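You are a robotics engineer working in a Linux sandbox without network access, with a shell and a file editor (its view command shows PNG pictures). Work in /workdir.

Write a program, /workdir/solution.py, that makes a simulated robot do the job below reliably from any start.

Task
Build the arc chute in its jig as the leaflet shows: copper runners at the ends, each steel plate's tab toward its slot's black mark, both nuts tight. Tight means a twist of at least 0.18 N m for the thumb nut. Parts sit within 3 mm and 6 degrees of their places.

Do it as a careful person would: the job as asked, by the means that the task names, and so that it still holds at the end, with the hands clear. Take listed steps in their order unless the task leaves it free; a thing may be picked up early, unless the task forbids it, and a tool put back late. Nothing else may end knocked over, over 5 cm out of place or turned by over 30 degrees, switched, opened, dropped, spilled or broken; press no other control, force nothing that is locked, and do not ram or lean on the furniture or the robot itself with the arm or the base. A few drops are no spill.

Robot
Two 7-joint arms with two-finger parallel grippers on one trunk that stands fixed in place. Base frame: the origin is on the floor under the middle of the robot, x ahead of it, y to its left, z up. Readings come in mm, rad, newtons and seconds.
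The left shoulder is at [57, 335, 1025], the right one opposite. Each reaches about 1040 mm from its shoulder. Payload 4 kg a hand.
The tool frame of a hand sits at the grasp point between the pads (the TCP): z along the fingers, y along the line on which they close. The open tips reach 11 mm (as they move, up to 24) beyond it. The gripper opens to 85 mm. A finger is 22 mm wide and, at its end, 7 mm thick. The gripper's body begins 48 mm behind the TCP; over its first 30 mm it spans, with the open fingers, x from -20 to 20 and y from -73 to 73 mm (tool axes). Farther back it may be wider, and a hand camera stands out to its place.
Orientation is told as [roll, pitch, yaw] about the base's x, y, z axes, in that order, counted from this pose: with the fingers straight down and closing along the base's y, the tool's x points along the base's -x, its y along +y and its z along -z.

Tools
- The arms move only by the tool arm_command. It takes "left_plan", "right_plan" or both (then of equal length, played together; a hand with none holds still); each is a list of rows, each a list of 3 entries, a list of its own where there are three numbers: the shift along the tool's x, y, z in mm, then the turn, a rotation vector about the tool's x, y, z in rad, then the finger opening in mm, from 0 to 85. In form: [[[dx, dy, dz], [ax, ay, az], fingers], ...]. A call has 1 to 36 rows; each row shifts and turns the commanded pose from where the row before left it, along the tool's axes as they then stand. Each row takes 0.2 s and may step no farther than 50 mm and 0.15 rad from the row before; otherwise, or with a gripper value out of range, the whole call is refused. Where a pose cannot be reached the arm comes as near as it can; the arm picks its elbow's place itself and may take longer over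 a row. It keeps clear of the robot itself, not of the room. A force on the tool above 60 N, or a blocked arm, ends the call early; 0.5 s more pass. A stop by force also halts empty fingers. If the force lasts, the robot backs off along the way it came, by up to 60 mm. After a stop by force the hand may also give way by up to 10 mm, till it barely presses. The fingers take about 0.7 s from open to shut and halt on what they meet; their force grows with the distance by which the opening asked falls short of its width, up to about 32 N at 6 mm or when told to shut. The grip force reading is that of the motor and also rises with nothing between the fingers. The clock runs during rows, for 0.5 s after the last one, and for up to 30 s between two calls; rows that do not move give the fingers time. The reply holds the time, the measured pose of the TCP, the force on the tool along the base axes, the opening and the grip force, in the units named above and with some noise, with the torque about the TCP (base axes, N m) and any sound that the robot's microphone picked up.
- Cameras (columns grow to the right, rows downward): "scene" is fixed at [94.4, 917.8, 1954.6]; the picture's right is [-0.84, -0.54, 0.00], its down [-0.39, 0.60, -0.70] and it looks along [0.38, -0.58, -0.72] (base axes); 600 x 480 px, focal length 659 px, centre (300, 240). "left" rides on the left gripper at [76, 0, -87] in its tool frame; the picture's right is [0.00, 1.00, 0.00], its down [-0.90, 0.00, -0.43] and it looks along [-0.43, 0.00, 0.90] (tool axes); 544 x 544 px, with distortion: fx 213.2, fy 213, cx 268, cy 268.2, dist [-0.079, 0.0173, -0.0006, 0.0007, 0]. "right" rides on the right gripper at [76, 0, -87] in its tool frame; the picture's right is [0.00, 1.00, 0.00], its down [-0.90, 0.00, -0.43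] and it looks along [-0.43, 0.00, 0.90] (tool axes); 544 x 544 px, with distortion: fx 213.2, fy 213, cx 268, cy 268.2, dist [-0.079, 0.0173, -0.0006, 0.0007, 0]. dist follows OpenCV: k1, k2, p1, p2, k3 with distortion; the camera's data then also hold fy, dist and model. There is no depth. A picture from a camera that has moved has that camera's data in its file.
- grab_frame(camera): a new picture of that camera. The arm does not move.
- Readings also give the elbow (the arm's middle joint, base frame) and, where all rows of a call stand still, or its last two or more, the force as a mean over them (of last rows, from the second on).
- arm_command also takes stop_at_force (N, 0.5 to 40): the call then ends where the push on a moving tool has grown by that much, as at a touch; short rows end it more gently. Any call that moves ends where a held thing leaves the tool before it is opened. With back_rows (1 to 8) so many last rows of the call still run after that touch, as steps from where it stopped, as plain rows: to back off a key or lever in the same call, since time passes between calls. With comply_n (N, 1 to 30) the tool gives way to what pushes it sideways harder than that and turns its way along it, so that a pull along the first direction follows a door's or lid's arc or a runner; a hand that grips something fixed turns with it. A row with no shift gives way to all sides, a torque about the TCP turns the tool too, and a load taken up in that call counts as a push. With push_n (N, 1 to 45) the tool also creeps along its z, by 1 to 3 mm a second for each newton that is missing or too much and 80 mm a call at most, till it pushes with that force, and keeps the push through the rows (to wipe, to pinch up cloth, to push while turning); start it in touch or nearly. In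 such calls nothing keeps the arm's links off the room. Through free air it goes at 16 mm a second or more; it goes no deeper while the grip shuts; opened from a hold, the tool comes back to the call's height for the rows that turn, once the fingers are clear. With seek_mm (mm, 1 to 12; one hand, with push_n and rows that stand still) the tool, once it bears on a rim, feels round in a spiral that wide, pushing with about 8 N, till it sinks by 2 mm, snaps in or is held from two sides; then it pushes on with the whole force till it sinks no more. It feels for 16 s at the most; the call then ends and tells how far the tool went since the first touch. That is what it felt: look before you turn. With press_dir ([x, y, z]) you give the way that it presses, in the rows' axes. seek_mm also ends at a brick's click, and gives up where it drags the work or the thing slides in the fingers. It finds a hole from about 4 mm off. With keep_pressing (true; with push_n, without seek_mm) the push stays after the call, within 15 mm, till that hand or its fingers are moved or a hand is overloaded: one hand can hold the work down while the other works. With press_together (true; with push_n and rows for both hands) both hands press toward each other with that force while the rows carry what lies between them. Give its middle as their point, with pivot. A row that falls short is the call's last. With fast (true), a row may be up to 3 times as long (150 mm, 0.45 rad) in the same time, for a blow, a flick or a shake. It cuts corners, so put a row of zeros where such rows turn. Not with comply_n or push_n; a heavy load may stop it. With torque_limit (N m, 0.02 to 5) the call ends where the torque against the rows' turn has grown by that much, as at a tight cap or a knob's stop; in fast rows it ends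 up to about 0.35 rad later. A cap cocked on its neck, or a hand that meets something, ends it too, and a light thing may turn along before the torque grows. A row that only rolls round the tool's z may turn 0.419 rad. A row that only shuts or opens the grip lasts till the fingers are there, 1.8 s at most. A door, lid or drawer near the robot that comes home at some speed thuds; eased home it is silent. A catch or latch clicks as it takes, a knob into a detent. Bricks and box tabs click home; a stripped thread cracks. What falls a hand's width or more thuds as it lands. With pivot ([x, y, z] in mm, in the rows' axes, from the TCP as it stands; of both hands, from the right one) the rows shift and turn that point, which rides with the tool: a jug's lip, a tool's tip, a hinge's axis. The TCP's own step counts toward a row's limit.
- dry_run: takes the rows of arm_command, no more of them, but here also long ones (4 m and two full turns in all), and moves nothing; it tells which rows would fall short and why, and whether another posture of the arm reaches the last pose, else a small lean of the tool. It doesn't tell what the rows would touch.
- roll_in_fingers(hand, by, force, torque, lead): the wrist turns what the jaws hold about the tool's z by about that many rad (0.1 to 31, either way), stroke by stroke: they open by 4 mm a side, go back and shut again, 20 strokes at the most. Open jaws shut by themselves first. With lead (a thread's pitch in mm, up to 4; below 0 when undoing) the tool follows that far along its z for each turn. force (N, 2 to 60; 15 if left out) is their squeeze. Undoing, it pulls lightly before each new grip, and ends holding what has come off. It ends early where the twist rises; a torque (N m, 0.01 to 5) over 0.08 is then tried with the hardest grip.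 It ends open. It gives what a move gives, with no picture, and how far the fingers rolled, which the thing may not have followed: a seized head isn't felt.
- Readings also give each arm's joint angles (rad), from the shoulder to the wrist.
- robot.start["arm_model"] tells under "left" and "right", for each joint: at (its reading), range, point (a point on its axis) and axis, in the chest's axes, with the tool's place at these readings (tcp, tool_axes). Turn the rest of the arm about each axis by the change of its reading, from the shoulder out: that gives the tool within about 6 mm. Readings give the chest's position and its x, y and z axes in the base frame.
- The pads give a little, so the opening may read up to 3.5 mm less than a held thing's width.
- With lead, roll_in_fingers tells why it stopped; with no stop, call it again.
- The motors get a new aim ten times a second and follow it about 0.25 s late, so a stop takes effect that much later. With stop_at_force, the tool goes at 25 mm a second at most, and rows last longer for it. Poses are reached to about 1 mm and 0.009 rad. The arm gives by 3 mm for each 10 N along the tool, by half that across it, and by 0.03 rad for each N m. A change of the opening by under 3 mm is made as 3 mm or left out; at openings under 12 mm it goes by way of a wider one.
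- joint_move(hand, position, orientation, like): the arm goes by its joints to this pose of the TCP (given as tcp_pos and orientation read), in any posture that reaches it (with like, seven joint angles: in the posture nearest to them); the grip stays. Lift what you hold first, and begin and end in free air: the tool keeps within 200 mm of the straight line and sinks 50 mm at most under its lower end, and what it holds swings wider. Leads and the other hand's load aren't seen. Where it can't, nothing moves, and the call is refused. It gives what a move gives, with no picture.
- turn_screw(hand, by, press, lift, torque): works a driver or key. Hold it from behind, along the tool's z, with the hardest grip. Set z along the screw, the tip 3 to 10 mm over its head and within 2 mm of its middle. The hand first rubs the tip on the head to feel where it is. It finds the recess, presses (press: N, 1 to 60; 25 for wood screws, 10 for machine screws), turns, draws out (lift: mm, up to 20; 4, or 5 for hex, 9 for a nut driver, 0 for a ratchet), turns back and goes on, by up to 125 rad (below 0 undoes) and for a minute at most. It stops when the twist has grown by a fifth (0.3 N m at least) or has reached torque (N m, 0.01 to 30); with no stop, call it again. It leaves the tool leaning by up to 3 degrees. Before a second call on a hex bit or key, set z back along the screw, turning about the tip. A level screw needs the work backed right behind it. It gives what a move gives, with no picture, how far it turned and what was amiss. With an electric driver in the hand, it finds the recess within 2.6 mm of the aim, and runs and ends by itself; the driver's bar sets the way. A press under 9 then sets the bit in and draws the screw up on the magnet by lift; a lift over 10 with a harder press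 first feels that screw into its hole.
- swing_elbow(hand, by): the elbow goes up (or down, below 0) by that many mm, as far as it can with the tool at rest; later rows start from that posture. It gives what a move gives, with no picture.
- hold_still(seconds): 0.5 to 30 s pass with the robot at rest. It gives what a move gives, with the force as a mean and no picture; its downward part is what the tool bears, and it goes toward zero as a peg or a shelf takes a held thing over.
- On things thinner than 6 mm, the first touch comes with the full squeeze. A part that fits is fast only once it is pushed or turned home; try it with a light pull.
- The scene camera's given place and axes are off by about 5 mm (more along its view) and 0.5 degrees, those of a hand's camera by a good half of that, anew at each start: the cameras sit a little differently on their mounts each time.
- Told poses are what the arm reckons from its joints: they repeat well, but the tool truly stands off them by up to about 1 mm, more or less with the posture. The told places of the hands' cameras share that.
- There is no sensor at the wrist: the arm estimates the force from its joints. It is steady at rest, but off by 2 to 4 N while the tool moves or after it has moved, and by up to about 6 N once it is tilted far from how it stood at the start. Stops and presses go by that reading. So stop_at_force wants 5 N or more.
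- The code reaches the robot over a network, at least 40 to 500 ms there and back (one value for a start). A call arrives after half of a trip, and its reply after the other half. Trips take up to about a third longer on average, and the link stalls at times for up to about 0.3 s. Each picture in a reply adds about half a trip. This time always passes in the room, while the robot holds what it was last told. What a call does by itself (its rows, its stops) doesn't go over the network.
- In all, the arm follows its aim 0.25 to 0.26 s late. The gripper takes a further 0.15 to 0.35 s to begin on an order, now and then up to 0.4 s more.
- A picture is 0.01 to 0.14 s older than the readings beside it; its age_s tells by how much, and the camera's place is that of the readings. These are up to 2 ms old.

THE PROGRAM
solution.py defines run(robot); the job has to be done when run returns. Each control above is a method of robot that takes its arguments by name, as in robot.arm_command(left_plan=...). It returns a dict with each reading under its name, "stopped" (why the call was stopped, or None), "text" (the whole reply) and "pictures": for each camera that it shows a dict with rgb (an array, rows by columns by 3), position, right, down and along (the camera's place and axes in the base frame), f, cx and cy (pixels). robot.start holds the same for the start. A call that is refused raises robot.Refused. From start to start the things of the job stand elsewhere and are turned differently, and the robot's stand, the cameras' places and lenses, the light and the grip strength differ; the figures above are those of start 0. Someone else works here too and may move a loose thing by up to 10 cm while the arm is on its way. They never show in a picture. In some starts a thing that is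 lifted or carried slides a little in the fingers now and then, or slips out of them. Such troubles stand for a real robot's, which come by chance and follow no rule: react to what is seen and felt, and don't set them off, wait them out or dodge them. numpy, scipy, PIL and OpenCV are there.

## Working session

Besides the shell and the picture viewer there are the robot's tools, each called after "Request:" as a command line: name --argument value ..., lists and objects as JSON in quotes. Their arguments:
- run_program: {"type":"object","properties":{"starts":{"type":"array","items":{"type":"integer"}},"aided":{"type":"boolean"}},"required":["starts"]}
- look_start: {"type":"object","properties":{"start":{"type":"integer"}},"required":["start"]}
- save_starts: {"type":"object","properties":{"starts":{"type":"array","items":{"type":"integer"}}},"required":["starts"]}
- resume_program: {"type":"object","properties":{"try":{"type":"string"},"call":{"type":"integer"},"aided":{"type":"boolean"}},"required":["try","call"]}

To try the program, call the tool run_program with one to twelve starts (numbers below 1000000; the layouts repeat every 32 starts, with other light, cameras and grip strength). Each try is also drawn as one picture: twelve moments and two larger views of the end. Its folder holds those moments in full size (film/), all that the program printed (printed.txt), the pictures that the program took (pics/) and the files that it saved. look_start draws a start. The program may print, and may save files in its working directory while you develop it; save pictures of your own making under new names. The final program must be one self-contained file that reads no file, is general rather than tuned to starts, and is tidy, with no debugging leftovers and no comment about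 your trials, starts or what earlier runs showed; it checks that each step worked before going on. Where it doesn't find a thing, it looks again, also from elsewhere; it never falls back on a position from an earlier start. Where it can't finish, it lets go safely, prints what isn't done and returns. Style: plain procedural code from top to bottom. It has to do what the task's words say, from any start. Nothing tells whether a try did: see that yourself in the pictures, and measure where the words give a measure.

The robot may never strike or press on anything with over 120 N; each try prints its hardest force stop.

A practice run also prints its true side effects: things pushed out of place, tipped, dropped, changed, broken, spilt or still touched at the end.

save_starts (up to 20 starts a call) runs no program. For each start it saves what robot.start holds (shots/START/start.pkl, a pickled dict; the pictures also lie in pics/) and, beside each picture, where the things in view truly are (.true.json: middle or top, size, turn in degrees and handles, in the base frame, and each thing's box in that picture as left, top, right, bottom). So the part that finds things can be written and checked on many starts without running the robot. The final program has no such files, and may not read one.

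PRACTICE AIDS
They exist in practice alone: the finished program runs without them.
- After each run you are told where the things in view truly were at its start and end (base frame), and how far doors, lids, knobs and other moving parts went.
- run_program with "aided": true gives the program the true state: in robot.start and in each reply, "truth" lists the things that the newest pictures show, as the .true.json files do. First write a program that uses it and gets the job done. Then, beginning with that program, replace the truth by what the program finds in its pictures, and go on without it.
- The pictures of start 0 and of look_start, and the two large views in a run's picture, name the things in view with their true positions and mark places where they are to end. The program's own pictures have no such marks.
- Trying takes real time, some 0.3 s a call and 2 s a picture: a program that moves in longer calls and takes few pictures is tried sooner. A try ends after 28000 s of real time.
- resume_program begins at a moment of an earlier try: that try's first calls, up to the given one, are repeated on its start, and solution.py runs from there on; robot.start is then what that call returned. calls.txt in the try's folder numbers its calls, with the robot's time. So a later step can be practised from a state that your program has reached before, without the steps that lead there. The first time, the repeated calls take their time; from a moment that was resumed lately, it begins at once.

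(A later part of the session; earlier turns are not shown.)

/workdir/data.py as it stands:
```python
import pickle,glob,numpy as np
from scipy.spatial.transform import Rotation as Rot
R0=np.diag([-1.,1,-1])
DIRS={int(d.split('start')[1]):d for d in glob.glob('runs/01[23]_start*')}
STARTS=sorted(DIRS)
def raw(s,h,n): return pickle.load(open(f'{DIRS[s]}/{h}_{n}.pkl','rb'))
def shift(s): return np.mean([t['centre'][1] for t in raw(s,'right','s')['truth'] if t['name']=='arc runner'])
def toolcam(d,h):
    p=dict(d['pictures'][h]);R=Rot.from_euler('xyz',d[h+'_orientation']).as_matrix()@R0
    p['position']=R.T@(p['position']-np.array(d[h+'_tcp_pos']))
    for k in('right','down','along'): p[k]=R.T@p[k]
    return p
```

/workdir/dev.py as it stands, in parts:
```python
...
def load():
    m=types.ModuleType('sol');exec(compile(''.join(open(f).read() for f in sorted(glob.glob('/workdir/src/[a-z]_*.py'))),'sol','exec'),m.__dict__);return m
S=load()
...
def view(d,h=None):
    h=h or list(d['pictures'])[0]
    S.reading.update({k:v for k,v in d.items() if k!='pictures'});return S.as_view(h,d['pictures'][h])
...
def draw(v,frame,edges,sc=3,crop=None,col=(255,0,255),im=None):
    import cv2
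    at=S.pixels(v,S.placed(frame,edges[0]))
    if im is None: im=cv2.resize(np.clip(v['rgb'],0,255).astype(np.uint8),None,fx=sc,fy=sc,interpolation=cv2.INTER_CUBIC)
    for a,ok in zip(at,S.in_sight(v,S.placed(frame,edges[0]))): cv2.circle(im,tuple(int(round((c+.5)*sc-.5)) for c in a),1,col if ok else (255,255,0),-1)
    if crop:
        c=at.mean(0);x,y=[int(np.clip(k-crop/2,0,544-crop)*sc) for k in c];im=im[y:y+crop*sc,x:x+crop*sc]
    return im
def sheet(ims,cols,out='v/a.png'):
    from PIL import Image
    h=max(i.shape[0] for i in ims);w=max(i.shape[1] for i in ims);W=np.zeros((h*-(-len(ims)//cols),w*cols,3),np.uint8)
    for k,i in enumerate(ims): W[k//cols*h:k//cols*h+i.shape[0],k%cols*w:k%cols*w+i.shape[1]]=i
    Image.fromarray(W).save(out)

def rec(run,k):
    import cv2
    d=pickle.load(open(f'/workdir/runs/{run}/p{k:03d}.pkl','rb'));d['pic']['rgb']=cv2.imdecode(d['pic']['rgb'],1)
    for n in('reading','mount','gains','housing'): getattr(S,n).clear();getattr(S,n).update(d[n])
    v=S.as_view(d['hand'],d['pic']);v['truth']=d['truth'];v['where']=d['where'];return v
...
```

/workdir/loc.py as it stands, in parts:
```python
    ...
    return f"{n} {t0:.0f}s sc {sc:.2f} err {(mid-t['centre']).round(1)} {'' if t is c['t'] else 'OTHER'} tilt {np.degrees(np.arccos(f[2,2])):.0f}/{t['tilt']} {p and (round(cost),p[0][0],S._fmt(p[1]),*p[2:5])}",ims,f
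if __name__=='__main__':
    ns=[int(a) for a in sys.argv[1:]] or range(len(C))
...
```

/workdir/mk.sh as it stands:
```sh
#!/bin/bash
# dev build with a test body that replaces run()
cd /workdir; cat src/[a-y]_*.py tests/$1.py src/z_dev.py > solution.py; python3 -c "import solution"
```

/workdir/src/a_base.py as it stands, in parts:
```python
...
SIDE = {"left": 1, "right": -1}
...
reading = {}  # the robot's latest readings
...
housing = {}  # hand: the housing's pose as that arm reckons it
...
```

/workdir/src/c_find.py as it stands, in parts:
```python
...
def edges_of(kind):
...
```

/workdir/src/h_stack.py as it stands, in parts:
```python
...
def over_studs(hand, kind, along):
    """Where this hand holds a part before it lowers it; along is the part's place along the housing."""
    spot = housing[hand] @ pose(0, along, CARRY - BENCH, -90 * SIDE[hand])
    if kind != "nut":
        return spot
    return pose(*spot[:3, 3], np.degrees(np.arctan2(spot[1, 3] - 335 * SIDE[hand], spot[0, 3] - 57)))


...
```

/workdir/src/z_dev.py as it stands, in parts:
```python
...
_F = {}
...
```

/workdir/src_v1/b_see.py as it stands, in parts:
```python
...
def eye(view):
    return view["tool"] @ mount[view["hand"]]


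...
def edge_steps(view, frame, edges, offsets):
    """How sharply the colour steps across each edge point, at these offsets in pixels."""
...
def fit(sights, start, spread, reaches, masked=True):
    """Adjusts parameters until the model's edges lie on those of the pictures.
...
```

View /workdir/v/a.png

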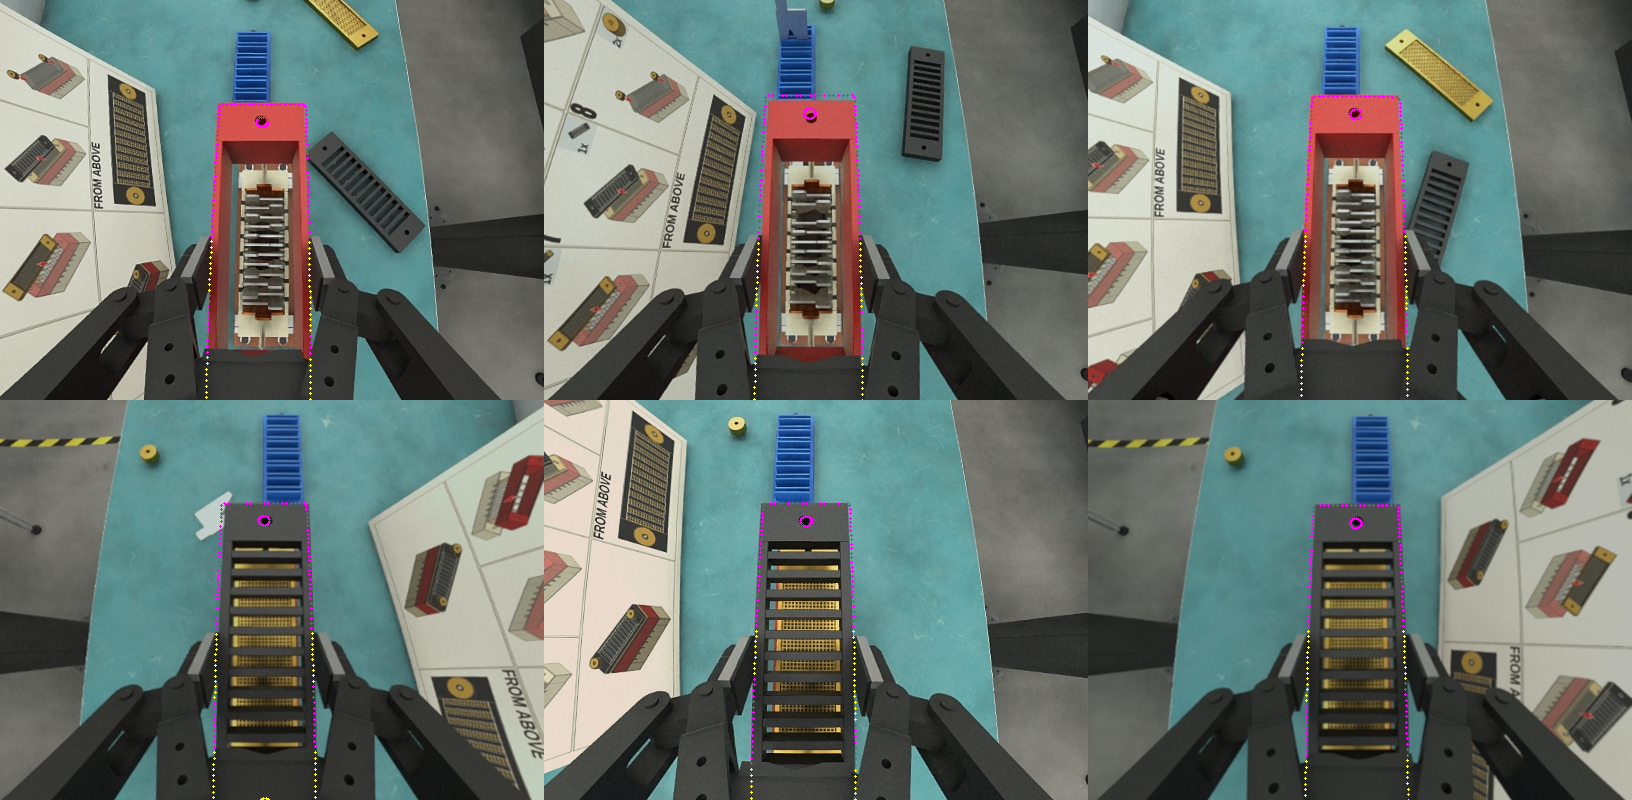

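```bash
cd /workdir; cat > t2.py <<'E'
from dev import *
import cv2
S._F['echo']=0
ims=[]
for run,k in [('017_start26',72),('017_start26',74),('017_start26',77),('017_start20',62),('017_start20',69),('017_start8',62),('017_start12',64),('017_start19',58)]:
    v=rec(run,k);h=v['hand']
    al=83*np.sign(v['tool'][1,3]-S.housing[h][1,3])
    spot=S.over_studs(h,'nut',al)
    im=None
    for e in S.edges_of('nut'): im=draw(v,S.inv(S.eye(v))@spot,e,sc=3,im=im)
    ims.append(im[3*235:3*365,3*205:3*335])
sheet(ims,4)
E
python3 - < t2.py; grep -A40 "PIC p072" runs/017_start26/log.txt | grep "entered\|STOP" | cut -c1-140 | head; grep -A60 "PIC p062" runs/017_start20/log.txt | grep "entered" | cut -c1-140 | head
```

```text
343 t817 l start_nut>thread <716.3 87.4 893.4 | -21.0 -37.1 -179.6> w 26.9 F [-1.2, 0.0, -1.3] Tz -0.03  STOP stopped in row 9 (left hand): 
# entered nut 0 <725.7 83.1 864.8 | -20.5 -0.2 0.2>
347 t824 l start_nut>thread <715.5 88.1 893.2 | -21.1 -43.1 -179.8> w 26.9 F [-0.3, -0.4, -0.3] Tz -0.01  STOP stopped in row 8 (left hand):
# entered nut 0 <726.1 83.3 866.7 | -20.7 -0.3 0.0>
351 t830 l start_nut>thread <714.7 88.0 891.8 | -20.4 -55.9 179.7> w 26.9 F [0.4, -0.8, -1.6] Tz 0.0  STOP stopped in row 6 (left hand): the
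# entered nut 1.20 <726.5 82.6 871.5 | -20.5 -0.3 -0.3>
355 t837 l start_nut>thread <715.4 88.1 893.3 | -21.1 -42.0 -179.9> w 26.9 F [0.4, -1.1, -1.1] Tz -0.02  STOP stopped in row 7 (left hand): 
# entered nut 1.2j <725.4 83.4 869.2 | -20.8 -0.1 -0.0>
359 t844 l start_nut>thread <712.9 88.2 891.8 | -20.7 -44.1 180.0> w 26.9 F [-1.2, -1.2, -2.1] Tz 0.17  STOP stopped in row 7 (left hand): t
# entered nut -1.20 <723.5 83.3 867.6 | -20.5 -0.0 -0.1>
# entered nut 0 <725.6 83.7 867.0 | -20.7 -0.2 0.1>
# entered nut 0 <726.6 83.6 868.4 | -20.8 -0.1 -0.0>
# entered nut 1.20 <728.0 83.3 868.0 | -20.3 0.1 -0.0>
# entered nut 1.2j <727.1 84.8 867.8 | -20.9 -0.2 0.4>
# entered nut -1.20 <725.4 83.1 867.3 | -20.5 0.1 -0.1>
# entered nut (-0-1.2j) <726.0 83.0 867.4 | -20.5 -0.2 0.0>
# entered nut (2+2j) <729.3 84.5 867.3 | -20.4 -0.5 -0.0>
# entered nut (2-2j) <727.4 80.9 867.6 | -20.8 0.3 0.3>
# entered nut (-2-2j) <724.4 82.7 859.3 | -20.3 -0.1 0.1>
```

View /workdir/v/a.png

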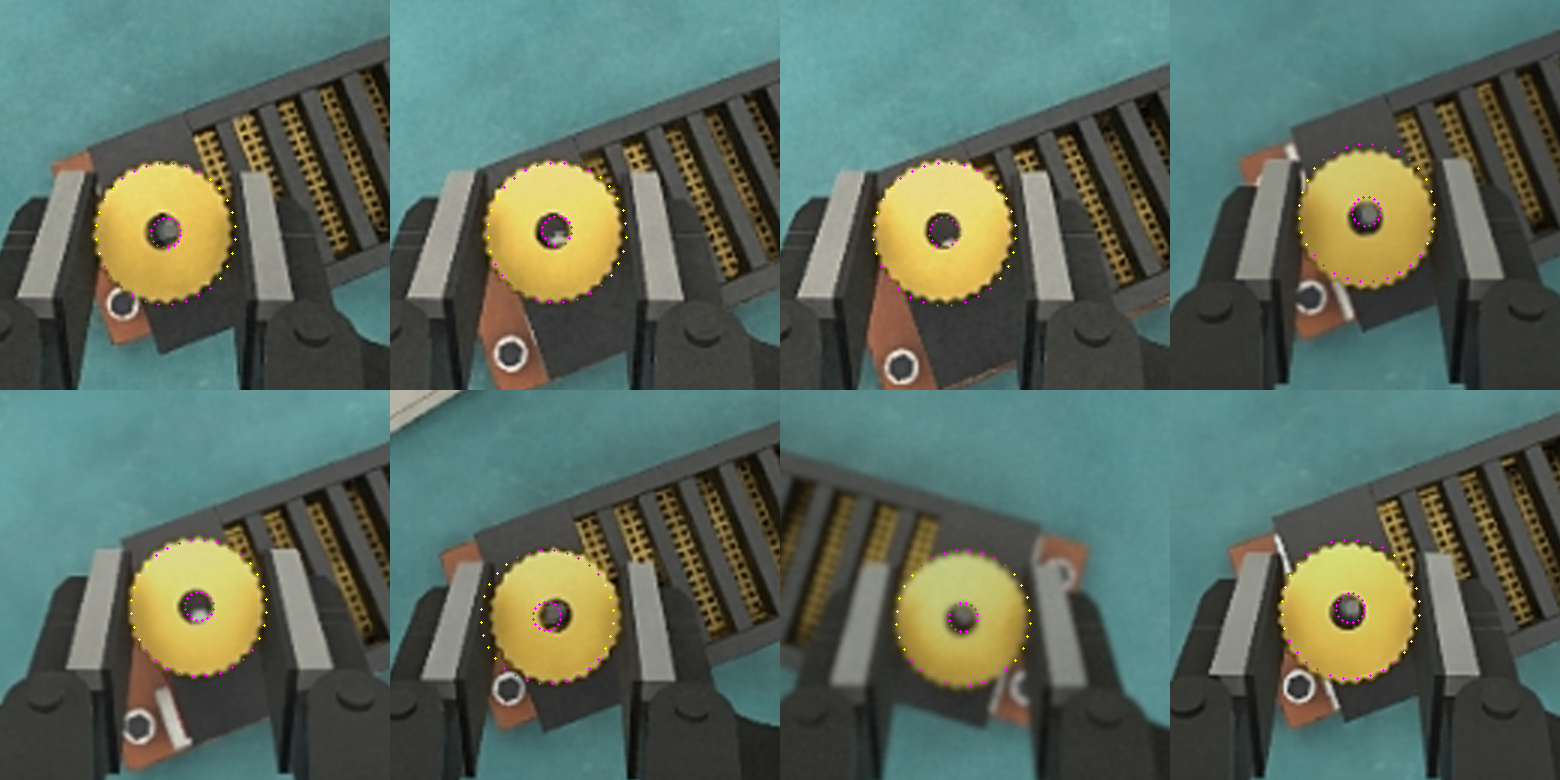

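```bash
cd /workdir; cat > t3.py <<'E'
from dev import *
import re,itertools
from numpy.linalg import inv,norm
S._F['echo']=0
pose,placed=S.pose,S.placed
def cases():
    for d in sorted(glob.glob('/workdir/runs/017_start*')):
        L=open(d+'/log.txt').read().split('\n');kind=None;new=False
        for i,l in enumerate(L):
            if l.startswith('# plan') : kind=l.split()[2];new=True
            if 'PIC' in l and l.endswith('>thread') and new:
                new=False
                m=re.match(r'# measure \[.*?\] \S+ \[(.*?)\] (\S+) <(.*?)>',L[i+1])
                val=list(map(float,m.group(1).split()));P=pose(*map(float,m.group(3).replace('|','').split()))
                v=rec(d.split('/')[-1],int(l.split()[2][1:]))
                after=inv(v['tool'])@P
                held=after
                for _ in range(5):
                    pad=pose(*placed(inv(held),(0,0,13)));held=after@inv(pad@pose(val[0],0,val[1],pitch=val[2])@inv(pad))
                kind='nut' if 'start_nut' in l else kind
                yield d.split('_')[-1],kind,v,held,val
def measure(view,held,edges,give,search):
    camera=inv(S.eye(view))@view['tool']@held
    pad=pose(*placed(inv(held),(0,0,13)))
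    def slid(values): return pad@pose(*values)@inv(pad)
    def contrast(values):
        frame=camera@slid(values)
        steps=[S.edge_steps(view,frame,part,np.array([-0.7,0.7]))[2].max(axis=1) for part in edges]
        return sum(np.sqrt(np.clip(step,0,40)).mean() for step in steps)-0.02*norm(values)
    start=max(itertools.product(*search),key=contrast)
    return start,*S.fit(lambda t:[(view,camera@slid(t),p) for p in edges],start,give,(4,2.5,1.5))
if __name__=='__main__':
  out={}
  for name,kind,v,held,val in cases():
    if kind=='nut': r=measure(v,held,S.edges_of(kind),[1,1,1,.01,.01,.01],[(-2,0,2),(0,),np.arange(-10,3,2),(0,),(0,),(0,)])
    else: r=measure(v,held,S.edges_of(kind),[.3,.6,2,.3,2,.3],[(0,),(-1,0,1),np.arange(-12,3,1.5),(0,),np.arange(-16,17,1.),(0,)])
    out.setdefault(kind,[]).append(f'{name:8s} old {np.array(val)} new {r[1]} {r[2]:.2f}')
  for k in out: print(k);print('\n'.join(out[k]))
E
python3 - < t3.py
```

```text
hood
start1   old [ 0.12  0.14 -0.2 ] new [ 0.02  0.03  0.1  -0.06 -0.24  0.04] 0.99
start12  old [ 2.45 -2.31 -0.01] new [ 0.11  0.66  0.27  0.04 -0.27  0.05] 1.00
start19  old [ 0.4   0.28 -0.18] new [ 0.   -0.15  0.59 -0.07 -0.34  0.03] 0.99
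start20  old [ 1.14  0.26 -0.2 ] new [ 0.19 -0.2   0.35 -0.09 -0.91  0.04] 0.97
start26  old [-2.48  2.24 -0.53] new [-0.21  0.62  0.05  0.15 -0.03 -0.  ] 0.99
start29  old [-1.01 -5.54 -1.68] new [ 0.09  0.74 -4.77  0.16 -0.19 -0.03] 1.00
start30  old [ 0.13 -1.62  0.03] new [-0.04  0.04 -1.65  0.04 -0.05  0.02] 1.00
start8   old [-3.08  2.21 -1.5 ] new [ 0.04  0.66  0.15  0.41 -0.09  0.02] 0.99
start9   old [ 0.08 -0.01 -0.21] new [-0.06  0.01 -0.02 -0.06 -0.38  0.  ] 0.99
filter
start1   old [ 1.55 -0.61 -0.09] new [ 0.1  -0.26 -0.31 -0.07 -1.09 -0.02] 0.98
start12  old [ 0.06  0.19 -0.42] new [-0.06  0.02 -0.06  0.15 -0.67  0.  ] 0.99
start19  old [ 1.05  0.3  -0.06] new [ 0.08  0.16  0.48  0.08 -0.72 -0.07] 0.99
start20  old [1.03 1.95 0.99] new [ 0.01  0.47 -0.06 -0.17 -0.88 -0.03] 1.00
start26  old [ 0.84  0.13 -0.07] new [ 0.05 -0.23 -0.11  0.07 -0.88  0.04] 1.00
start29  old [-0.41  0.26 -0.84] new [-0.08  0.11  0.3  -0.05 -0.57 -0.01] 0.98
start30  old [ 1.76 -3.82  2.12] new [ 0.05 -0.34 -4.3   0.11  0.6  -0.04] 0.99
start8   old [-1.61 -1.64 -1.48] new [-0.06 -0.28 -2.32 -0.09 -0.49 -0.01] 1.00
start9   old [ 0.56  0.1  -0.59] new [ 0.07  0.05  0.33 -0.12 -0.81 -0.01] 1.00
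grille
start1   old [ 0.69 -0.04  0.1 ] new [ 0.14 -0.12  0.12 -0.09 -0.2   0.02] 0.94
start12  old [ 0.83 -0.14  0.25] new [ 0.1  -0.25 -0.26 -0.01 -0.36  0.01] 0.96
start19  old [-0.47  2.71  0.59] new [ 0.04  0.59  0.57 -0.16 -0.23 -0.02] 0.93
start20  old [-0.04  0.76  0.29] new [-0.02 -0.67  0.33 -0.36  0.09  0.03] 0.95
start26  old [-2.49  3.66  0.12] new [-0.06  0.87  0.3  -0.03  0.07 -0.01] 0.94
start29  old [ 2.19 -2.65 -0.01] new [-0.03 -0.93  0.47  0.03 -0.01  0.  ] 0.93
start8   old [ 1.52 -1.8   0.1 ] new [ 0.06 -0.45  0.04  0.02 -0.12 -0.01] 0.95
start9   old [0.96 1.06 0.94] new [ 0.01 -0.36  0.58 -0.02 -0.07 -0.  ] 0.94
nut
start1   old [-0.2  -0.77 -0.09] new [-0.22 -0.29 -0.26  0.    0.   -0.  ] 0.85
start1   old [-0.24 -0.54  0.  ] new [-0.17  0.1  -0.1  -0.    0.   -0.  ] 0.88
start12  old [ 0.48 -1.23  0.01] new [ 0.53 -0.13 -1.91 -0.   -0.   -0.  ] 0.91
start12  old [-0.08 -0.02 -0.01] new [-0.08 -0.2  -0.   -0.    0.   -0.  ] 1.00
start19  old [ 0.1  -1.32  0.07] new [-0.02 -0.48 -0.24 -0.    0.   -0.  ] 0.67
start19  old [ 0.53 -0.92 -0.06] new [ 0.45 -0.16  0.02 -0.   -0.   -0.  ] 0.72
start20  old [-0.11  0.1   7.9 ] new [-0.36  0.27 -0.03  0.    0.    0.  ] 0.82
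start20  old [ 0.17 -1.3  -0.02] new [ 0.41 -0.78 -0.11 -0.   -0.   -0.  ] 1.00
start26  old [-0.07 -1.36  1.94] new [-0.02  0.28 -0.19 -0.    0.    0.  ] 0.68
start29  old [-0.38  0.1  -0.01] new [-0.31 -0.04  0.02 -0.    0.   -0.  ] 0.94
start29  old [ 0.5  -0.32 -1.85] new [ 0.59  0.29  0.02  0.   -0.    0.  ] 1.00
start8   old [ 0.   -0.75 -0.01] new [ 0.09 -0.38 -0.28 -0.   -0.   -0.  ] 0.82
start8   old [-0.8  -1.12  0.05] new [-0.67  0.11 -0.21 -0.    0.    0.  ] 0.91
start9   old [-0.16 -0.98  0.04] new [-0.09 -0.04 -0.26  0.    0.   -0.  ] 0.88
start9   old [ 0.1  -0.4  -0.02] new [ 0.12  0.04 -0.13  0.   -0.   -0.  ] 0.97
```

```bash
cd /workdir; for s in 16 27; do grep -v "PIC\|^#" runs/021_start$s/log.txt | tail -7 | cut -c1-150; tail -3 runs/021_start$s/log.txt | head -1; done; grep -v "PIC\|^#" runs/017_start1/log.txt | tail -5 | cut -c1-150; cat tests/drops.py; tail -2 runs/022_start8/log.txt | cut -c1-900; cat kin.py | head -40
```

```text
  File "solution.py", line 483, in travel
    reach_for(robot, hand, start, *(way if far else []), end, target, **options)
    ~~~~~~~~~^^^^^^^^^^^^^^^^^^^^^^^^^^^^^^^^^^^^^^^^^^^^^^^^^^^^^^^^^^^^^^^^^^^
  File "solution.py", line 449, in reach_for
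    raise Unfinished(f"the {hand} arm fell short of its aim")
<run_path>.Unfinished: the left arm fell short of its aim

    raise Unfinished(f"the {hand} arm fell short of its aim")
  File "solution.py", line 483, in travel
    reach_for(robot, hand, start, *(way if far else []), end, target, **options)
    ~~~~~~~~~^^^^^^^^^^^^^^^^^^^^^^^^^^^^^^^^^^^^^^^^^^^^^^^^^^^^^^^^^^^^^^^^^^^
  File "solution.py", line 449, in reach_for
    raise Unfinished(f"the {hand} arm fell short of its aim")
<run_path>.Unfinished: the left arm fell short of its aim

    raise Unfinished(f"the {hand} arm fell short of its aim")
322 t744 r start_nut>grip <715.4 -37.7 883.0 | 24.2 -35.4 180.0> w 39.7 F [2.6, -0.5, 0.7] Tz 0.19  
323 t745 r start_nut>reach_for <714.8 -37.8 933.1 | 24.2 -35.3 180.0> w 39.7 F [2.4, -1.9, 1.8] Tz 0.39  
325 t749 r tighten>park>travel>reach_for <510.4 -270.0 1079.7 | -0.1 -24.8 -179.9> w 85.1 F [1.7, -1.3, 0.7] Tz -0.05  
326 t753 l tighten>travel>reach_for <637.0 184.9 985.8 | 25.9 -22.0 179.9> w 40.0 F [-1.8, -0.2, 0.1] Tz 0.02  
327 t754 l tighten>travel>reach_for <636.9 184.8 986.1 | 25.9 -22.0 179.8> w 40.0 F [-1.9, -0.2, 0.0] Tz 0.01  

def run(robot):
    stock, marks, views = prepare(robot)
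    rng = np.random.default_rng(int(robot.start["pictures"]["scene"]["rgb"].sum()))
    for hand, side in SIDE.items():
        watch(robot, OTHER[hand])
        places = list(SLOTS[::-side][1:])
        first = int(rng.integers(0, 4))
        for n, (slot, tab) in enumerate(stock[hand][:first + 2]):
            want = tab and int(rng.choice([1, -1]))
            _F["drop"] = None if n < first else rng.uniform(5, 130) if n == first else rng.uniform(100, 420)
            try:
                held = take_plate(robot, hand, slot, tab)
                if want != tab:
                    held = turn_plate(robot, hand, held, turning_spot(hand, views))
                insert_plate(robot, hand, held, places.pop(0) if tab else 65 * side, want)
                look(robot, OTHER[hand])
                grip(robot, hand, 70)
                look(robot, hand)
            except Lost:
                _F["drop"] = None
                LOG("LOST", tab, tool(hand))
                x, y = tool(hand)[:2, 3]
                x = (x + 690) / 2
                reach_for(robot, hand, raised(aim[hand], 40), width=8)
                park(robot, OTHER[hand])
                for dx, dy, lean in ((-30, -130, 25), (-30, 0, 25), (-30, 130, 25), (-130, 0, 45), (70, 0, 25)):
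                    travel(robot, hand, drawn_in(hand, leaning(x + dx, y + dy, BENCH + 166, 0, lean)), width=85, rest=1)
                    look(robot, hand)
                watch(robot, OTHER[hand]) if side * y > 200 else (park(robot, hand), watch(robot, OTHER[hand]))
        park(robot, hand)
chest axes: [[1.0, 0.0001, 0.0], [-0.0001, 1.0, 0.0], [0.0, 0.0, 1.0]]
stopped in row 5 (right hand): the torque grew by the amount asked; the commanded pose is now the measured one
import numpy as np, pickle
from scipy.spatial.transform import Rotation as Rot
R0=np.diag([-1.,1,-1])
def rv(v): return Rot.from_rotvec(v).as_matrix()
def tool(yaw,tilt,az=0):
    # yaw of the hand, then lean the fingers forward (toward azimuth az) by tilt; degrees
    ax=np.array([np.sin(np.radians(az)),-np.cos(np.radians(az)),0])
    return rv(ax*np.radians(tilt))@rv([0,0,np.radians(yaw)])@R0
def eul(R): return Rot.from_matrix(R@R0).as_euler('xyz')
def fk(m,q,chest=np.array([0,0,1024.8])):
    R=np.eye(3);t=np.zeros(3);P=[];A=[]
    for i in range(7):
        a=np.array(m['axis'][i]);a=a/np.linalg.norm(a);p=np.array(m['point'][i])
        P.append(R@p+t+chest);A.append(R@a)
        Ri=rv(a*(q[i]-m['at'][i]))
        t=t+R@(p-Ri@p);R=R@Ri
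    return R@np.array(m['tcp'])+t+chest,R@np.array(m['tool_axes']).T,np.array(P),np.array(A)
def ik(m,p,R,q0,it=100):
    q=np.array(q0,float);lo,hi=np.array(m['range']).T
    for _ in range(it):
        pp,RR,P,A=fk(m,q)
        e=np.r_[(p-pp)/300,Rot.from_matrix(R@RR.T).as_rotvec()]
        if np.linalg.norm(e)<1e-4: return q,True
        J=np.vstack([np.cross(A,pp-P).T/300,A.T])
        dq=J.T@np.linalg.solve(J@J.T+1e-4*np.eye(6),e)
        dq*=min(1,0.3/np.abs(dq).max())
        q=np.clip(q+dq,lo,hi)
    return q,False
M=pickle.load(open('/workdir/shots/0/start.pkl','rb'))['arm_model']
if __name__=='__main__':
    np.set_printoptions(precision=2,suppress=True,linewidth=150)
    print(fk(M['left'],[0.293, 0.644, 0.463, 0.976, -0.271, 1.574, -3.058])[:2])
    print(fk(M['right'],[0.298, 0.651, 0.464, 0.962, -0.271, 1.583, -3.065])[:2])
    for h,s in(('left',1),('right',-1)):
      for p,y,t in [((750,280,840),180,20),((750,0,870),180,20),((750,0,870),180,30),((750,0,870),0,20),((750,-60,870),180,30),((764,280,840),180,0),((750,280,840),0,20),((620,280,840),90,0)]:
        for j3 in(-.6,0,.6):
          for j7 in ((0,) if y else (-2.9,2.9)):
            q,ok=ik(M[h],np.array(p)*[1,s,1],tool(y,t),[0.2,0.9,j3,0.9,0,1.2,j7])
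            print(h,p,y,t,ok,q,fk(M[h],q)[2][3])
```

```bash
cd /workdir; for s in 16 27; do grep "^[0-9]* t\|LOST" runs/021_start$s/log.txt | tail -6 | cut -c1-130; done; grep "^[0-9]* t[0-9]* l" runs/017_start1/log.txt | tail -6 | cut -c1-130;  grep -c . runs/017_start1/calls.txt
cat > tests/short.py <<'E'
def run(robot):
    reading.update(robot.start)
    print(reading["text"][-900:])
    for h in SIDE: print(h, reading[h + "_joint angles"], [r for r in robot.start.get("arm_model", {}).get(h, {}).get("range", [])])
    print([k for k in reading])
E
./mk.sh short
```

```text
48 t123 l insert_plate>carry_plate>travel>reach_for <658.8 -49.1 882.4 | 0.1 -30.0 179.9> w 0.0 F [0.3, -0.5, 0.9] Tz -0.04  STOP 
# LOST 1 <658.8 -49.1 882.4 | 0.1 -30.0 179.9>
49 t124 l reach_for <658.2 -49.1 922.5 | 0.1 -29.9 179.8> w 8.0 F [0.3, -1.5, -1.9] Tz -0.13  
50 t128 r park>travel>reach_for <510.2 -269.8 1080.8 | 0.2 -25.0 179.8> w 85.2 F [1.6, -2.4, 2.9] Tz 0.06  
51 t131 l travel>reach_for <646.5 -157.4 908.4 | -0.2 -26.0 -179.9> w 85.2 F [0.4, 0.5, -0.4] Tz -0.03  
52 t132 l travel>reach_for <645.9 -158.5 908.8 | -0.2 -26.1 180.0> w 85.2 F [0.2, 0.8, 0.2] Tz -0.22  
47 t132 l insert_plate>carry_plate>travel>reach_for <658.8 -50.0 881.7 | 0.1 -30.1 -179.9> w 0.0 F [-2.0, 2.4, 0.4] Tz -0.12  STOP
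# LOST 1 <658.8 -50.0 881.7 | 0.1 -30.1 -179.9>
48 t133 l reach_for <658.5 -50.2 921.7 | 0.1 -30.0 -179.9> w 7.9 F [-1.6, 1.7, -1.3] Tz -0.1  
49 t138 r park>travel>reach_for <510.2 -270.1 1080.9 | -0.2 -24.8 -179.9> w 85.3 F [-0.5, 1.3, -2.5] Tz -0.04  
50 t141 l travel>reach_for <646.5 -158.9 908.1 | 0.0 -26.2 179.8> w 85.0 F [-0.6, 1.6, 0.5] Tz 0.0  
51 t142 l travel>reach_for <645.9 -159.3 908.7 | -0.0 -26.2 179.7> w 85.0 F [-0.2, 1.7, 0.6] Tz -0.09  
303 t706 l start_nut>thread <715.8 135.2 885.2 | -17.0 -35.2 -179.7> w 26.9 F [-3.6, -1.6, 1.5] Tz 0.2  STOP stopped in row 12 (le
304 t707 l start_nut>grip <715.9 135.3 885.3 | -17.0 -35.2 -179.7> w 40.0 F [-3.4, -1.3, 1.6] Tz 0.2  
305 t708 l start_nut>reach_for <715.9 135.2 935.1 | -17.0 -35.2 -179.7> w 40.0 F [-2.0, -0.7, 0.3] Tz -0.04  
307 t713 l start_nut>take>survey>park>travel>reach_for <510.3 270.1 1079.8 | -0.0 -25.0 -179.8> w 84.8 F [-1.6, -0.5, 1.3] Tz -0.0
326 t753 l tighten>travel>reach_for <637.0 184.9 985.8 | 25.9 -22.0 179.9> w 40.0 F [-1.8, -0.2, 0.1] Tz 0.02  
327 t754 l tighten>travel>reach_for <636.9 184.8 986.1 | 25.9 -22.0 179.8> w 40.0 F [-1.9, -0.2, 0.0] Tz 0.01  
327
```

Request:
resume_program --try "017_start1" --call 326

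```text
start 1: the program ran to its end; ended at 753 s after 0 calls; force stops 0; side effects: none; picture: runs/023_start1/film.png
truly, at the start (base frame, mm): arc runner middle [750.0, 395.0, 784.0], turned -90.0 degrees; splitter plate middle [750.0, 373.0, 784.0], turned -90.0 degrees; splitter plate middle [750.0, 351.0, 784.0], turned -90.0 degrees; splitter plate middle [750.0, 331.0, 784.0], turned -90.0 degrees; splitter plate middle [750.0, 309.0, 784.0], turned -90.0 degrees; splitter plate middle [750.0, 287.0, 784.0], turned -90.0 degrees; splitter plate middle [750.0, 265.0, 784.0], turned -90.0 degrees; splitter plate middle [750.0, -163.0, 784.0], turned -90.0 degrees; splitter plate middle [750.0, -185.0, 784.0], turned -90.0 degrees; splitter plate middle [750.0, -207.0, 784.0], turned -90.0 degrees; splitter plate middle [750.0, -231.0, 784.0], turned -90.0 degrees; splitter plate middle [750.0, -251.0, 784.0], turned -90.0 degrees; splitter plate middle [750.0, -275.0, 784.0], turned -90.0 degrees; arc runner middle [750.0, -295.0, 784.0], turned -90.0 degrees; chute hood middle [603.0, 260.0, 759.0], turned 65.0 degrees; flame filter middle [624.0, -269.0, 744.0], turned -90.0 degrees
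truly, at the end (base frame, mm): arc runner middle [724.0, 115.0, 791.0], turned -90.0 degrees; splitter plate middle [725.0, 5.0, 791.0], turned 90.0 degrees; splitter plate middle [725.0, 25.0, 791.0], turned 90.0 degrees; splitter plate middle [725.0, 45.0, 791.0], turned 90.0 degrees; splitter plate middle [725.0, 65.0, 791.0], turned 90.0 degrees; splitter plate middle [724.0, -5.0, 791.0], turned -90.0 degrees; splitter plate middle [725.0, 15.0, 791.0], turned -90.0 degrees; splitter plate middle [725.0, 36.0, 791.0], turned -90.0 degrees; splitter plate middle [725.0, 56.0, 791.0], turned -90.0 degrees; splitter plate middle [724.0, 75.0, 791.0], turned -90.0 degrees; splitter plate middle [725.0, 95.0, 791.0], turned -90.0 degrees; arc runner middle [753.0, -110.0, 741.0], turned 175.0 degrees; chute hood middle [724.0, 50.0, 812.0], turned -90.0 degrees; flame filter middle [726.0, 49.0, 836.0], turned -90.0 degrees; vent grille middle [725.0, 51.0, 846.0], turned 90.0 degrees; thumb nut middle [725.0, 133.0, 866.0], turned -20.0 degrees
3
left_tcp_pos: [636.9, 185.0, 985.9]
left_orientation: [0.002, 0.384, -2.69]
left_ft_force: [-1.8, -0.2, 0.1]
left_wrist_torque: [0.11, -0.18, 0.02]
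left_width: 40.0
left_finger_force: 0.0
left_joint angles: [0.963, 1.382, 2.164, 1.417, 1.655, -1.796, -3.06]
left_elbow: [309.0, -1.8, 1098.0]
left hand out of reach, approached as far as the arm can: row 10 (row 10: joint 7 at its end (1 is at the shoulder); short by 30.0 mm and 0.07 rad)
right_tcp_pos: [510.1, -270.1, 1079.7]
right_orientation: [0.0, 0.433, 3.14]
right_ft_force: [2.0, -0.8, 0.8]
right_wrist_torque: [-0.29, 0.31, 0.12]
right_width: 85.1
right_finger_force: 0.1
right_joint angles: [0.923, 0.047, 0.789, 1.808, 0.033, 0.871, -0.159]
right_elbow: [80.8, -315.0, 1445.0]
left joints allow a turn about the tool's z of: [6.109, 0.0]
chest position: [0.1, 0.1, 1024.6]
chest axes: [[1.0, 0.0, 0.0], [0.0, 1.0, 0.0], [0.0, 0.0, 1.0]]
left [0.963, 1.382, 2.164, 1.417, 1.655, -1.796, -3.06] [[-3.05433, 3.05433], [-2.19911, 2.19911], [-3.05433, 3.05433], [0.03491, 2.53073], [-3.05433, 3.05433], [-2.04204, 2.04204], [-3.05433, 3.05433]]
right [0.923, 0.047, 0.789, 1.808, 0.033, 0.871, -0.159] [[-3.05433, 3.05433], [-2.19911, 2.19911], [-3.05433, 3.05433], [0.03491, 2.53073], [-3.05433, 3.05433], [-2.04204, 2.04204], [-3.05433, 3.05433]]
['stopped', 'text', 'clock', 'left_tcp_pos', 'left_orientation', 'left_ft_force', 'left_wrist_torque', 'left_width', 'left_finger_force', 'left_joint angles', 'left_elbow', 'left hand out of reach, approached as far as the arm can', 'right_tcp_pos', 'right_orientation', 'right_ft_force', 'right_wrist_torque', 'right_width', 'right_finger_force', 'right_joint angles', 'right_elbow', "left joints allow a turn about the tool's z of", 'chest position', 'chest axes', 'pictures', 'arm_model']
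```

```bash
cd /workdir; cat > t2.py <<'E'
import glob,pickle,numpy as np
for d in sorted(glob.glob('runs/017_start*'))[:8]:
    out={'left':[], 'right':[]}
    for f in sorted(glob.glob(d+'/p*.pkl')):
        r=pickle.load(open(f,'rb'))
        for h in out:
            q=r['reading'][h+'_joint angles'];out[h].append((q[2],r['reading'][h+'_elbow'][2],q[5],r['where'],q[4],r['reading'][h+'_elbow'][1]))
    for h in out:
        print(d[9:],h[0],'j3',' '.join('%d'%round(o[0]*10) for o in out[h][1::3]),'| min j6 %.1f'%min(o[2] for o in out[h]),'min elbow z %d'%min(o[1] for o in out[h]),'|y| %d'%min(o[5]*(1 if h=='left' else -1) for o in out[h]))
r=pickle.load(open('runs/017_start1/p000.pkl','rb'))['reading'];print([r[h+k] for h in('left','right') for k in('_joint angles','_elbow')])
E
python3 t2.py
```

```text
start1 l j3 -3 -15 -5 -5 -15 -5 -11 -13 -13 -13 -17 -17 -17 -17 -12 -14 -12 -12 -12 -14 -13 6 18 | min j6 -1.1 min elbow z 1026 |y| 146
start1 r j3 -4 -4 -2 -1 -1 -10 -10 -10 -10 -10 6 5 5 5 5 5 -2 -5 2 2 2 2 -8 | min j6 0.1 min elbow z 1064 |y| 66
start12 l j3 -3 -15 -3 -3 -14 -6 -6 -7 -7 -13 -13 -12 -12 -6 -8 -3 -3 -3 -3 0 -4 -4 -2 | min j6 0.4 min elbow z 1063 |y| 139
start12 r j3 -4 -4 -1 -3 -2 -16 -16 -16 -16 -4 -4 -5 -4 -8 -8 -8 -14 -12 -14 -13 -13 -7 -11 | min j6 -0.1 min elbow z 1044 |y| 199
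start17 l j3 -3 -15 -2 -2 -14 -3 -2 -8 -7 -9 -10 -15 -15 -15 -15 | min j6 0.4 min elbow z 1060 |y| 100
start17 r j3 -4 -4 -1 -4 -3 -18 -12 -16 -12 -16 -16 -4 -5 -4 -5 | min j6 0.4 min elbow z 1017 |y| 222
start19 l j3 -3 -15 -4 -4 -14 -8 -9 -10 -10 -15 -15 -15 -15 -10 -12 -9 -9 -7 -12 -7 -11 -11 -9 | min j6 -0.1 min elbow z 1063 |y| 177
start19 r j3 -3 -3 -1 -2 -1 -17 -17 -17 -17 -2 -2 -3 -3 -6 -6 -6 -13 -11 -11 -11 -11 -8 -10 | min j6 0.2 min elbow z 1025 |y| 175
start2 l j3 -4 -15 -4 -4 | min j6 0.4 min elbow z 1066 |y| 181
start2 r j3 -4 -4 -1 -2 | min j6 0.4 min elbow z 1062 |y| 178
start20 l j3 -3 -15 -4 -4 -14 -1 -10 -10 -11 -12 -11 -16 -16 -16 -16 -13 -12 -12 -12 -12 -5 -4 -4 -4 -9 -9 -8 | min j6 0.1 min elbow z 1047 |y| 176
start20 r j3 -5 -5 -1 -2 -1 -17 -17 -16 -16 -16 -16 -3 -3 -4 -4 -6 -6 -9 -5 -8 -4 -4 -4 -4 -4 -2 -2 | min j6 0.1 min elbow z 1020 |y| 174
start26 l j3 -3 -15 -4 -4 -14 -8 -9 -10 -10 -15 -15 -15 -15 -10 -12 -9 -9 -9 -9 -9 -12 -12 -12 -9 -7 -3 -8 | min j6 -0.6 min elbow z 1056 |y| 101
start26 r j3 -4 -4 -1 -2 -1 -17 -17 -17 -17 -3 -3 -4 -4 -6 -6 -6 -13 -13 -13 -13 -10 -10 -10 -10 -10 -10 -10 | min j6 -0.0 min elbow z 1021 |y| 165
start29 l j3 -4 -15 -4 -4 -14 -8 -9 -10 -10 -15 -15 -15 -15 -15 -10 -9 -10 -10 -10 -10 -4 -4 -4 -2 | min j6 -0.1 min elbow z 1062 |y| 171
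start29 r j3 -4 -4 -1 -2 -1 -16 -16 -16 -16 -3 -4 -2 -3 -4 -7 -7 -7 -9 -5 -8 -3 -3 -2 -5 | min j6 0.1 min elbow z 1045 |y| 175
[[-0.14, 0.063, -0.337, 1.784, 0.129, 0.871, -0.253], [83.0, 339.1, 1445.0], [-0.213, 0.068, -0.422, 1.782, 0.15, 0.871, -0.271], [84.1, -341.0, 1445.1]]
```

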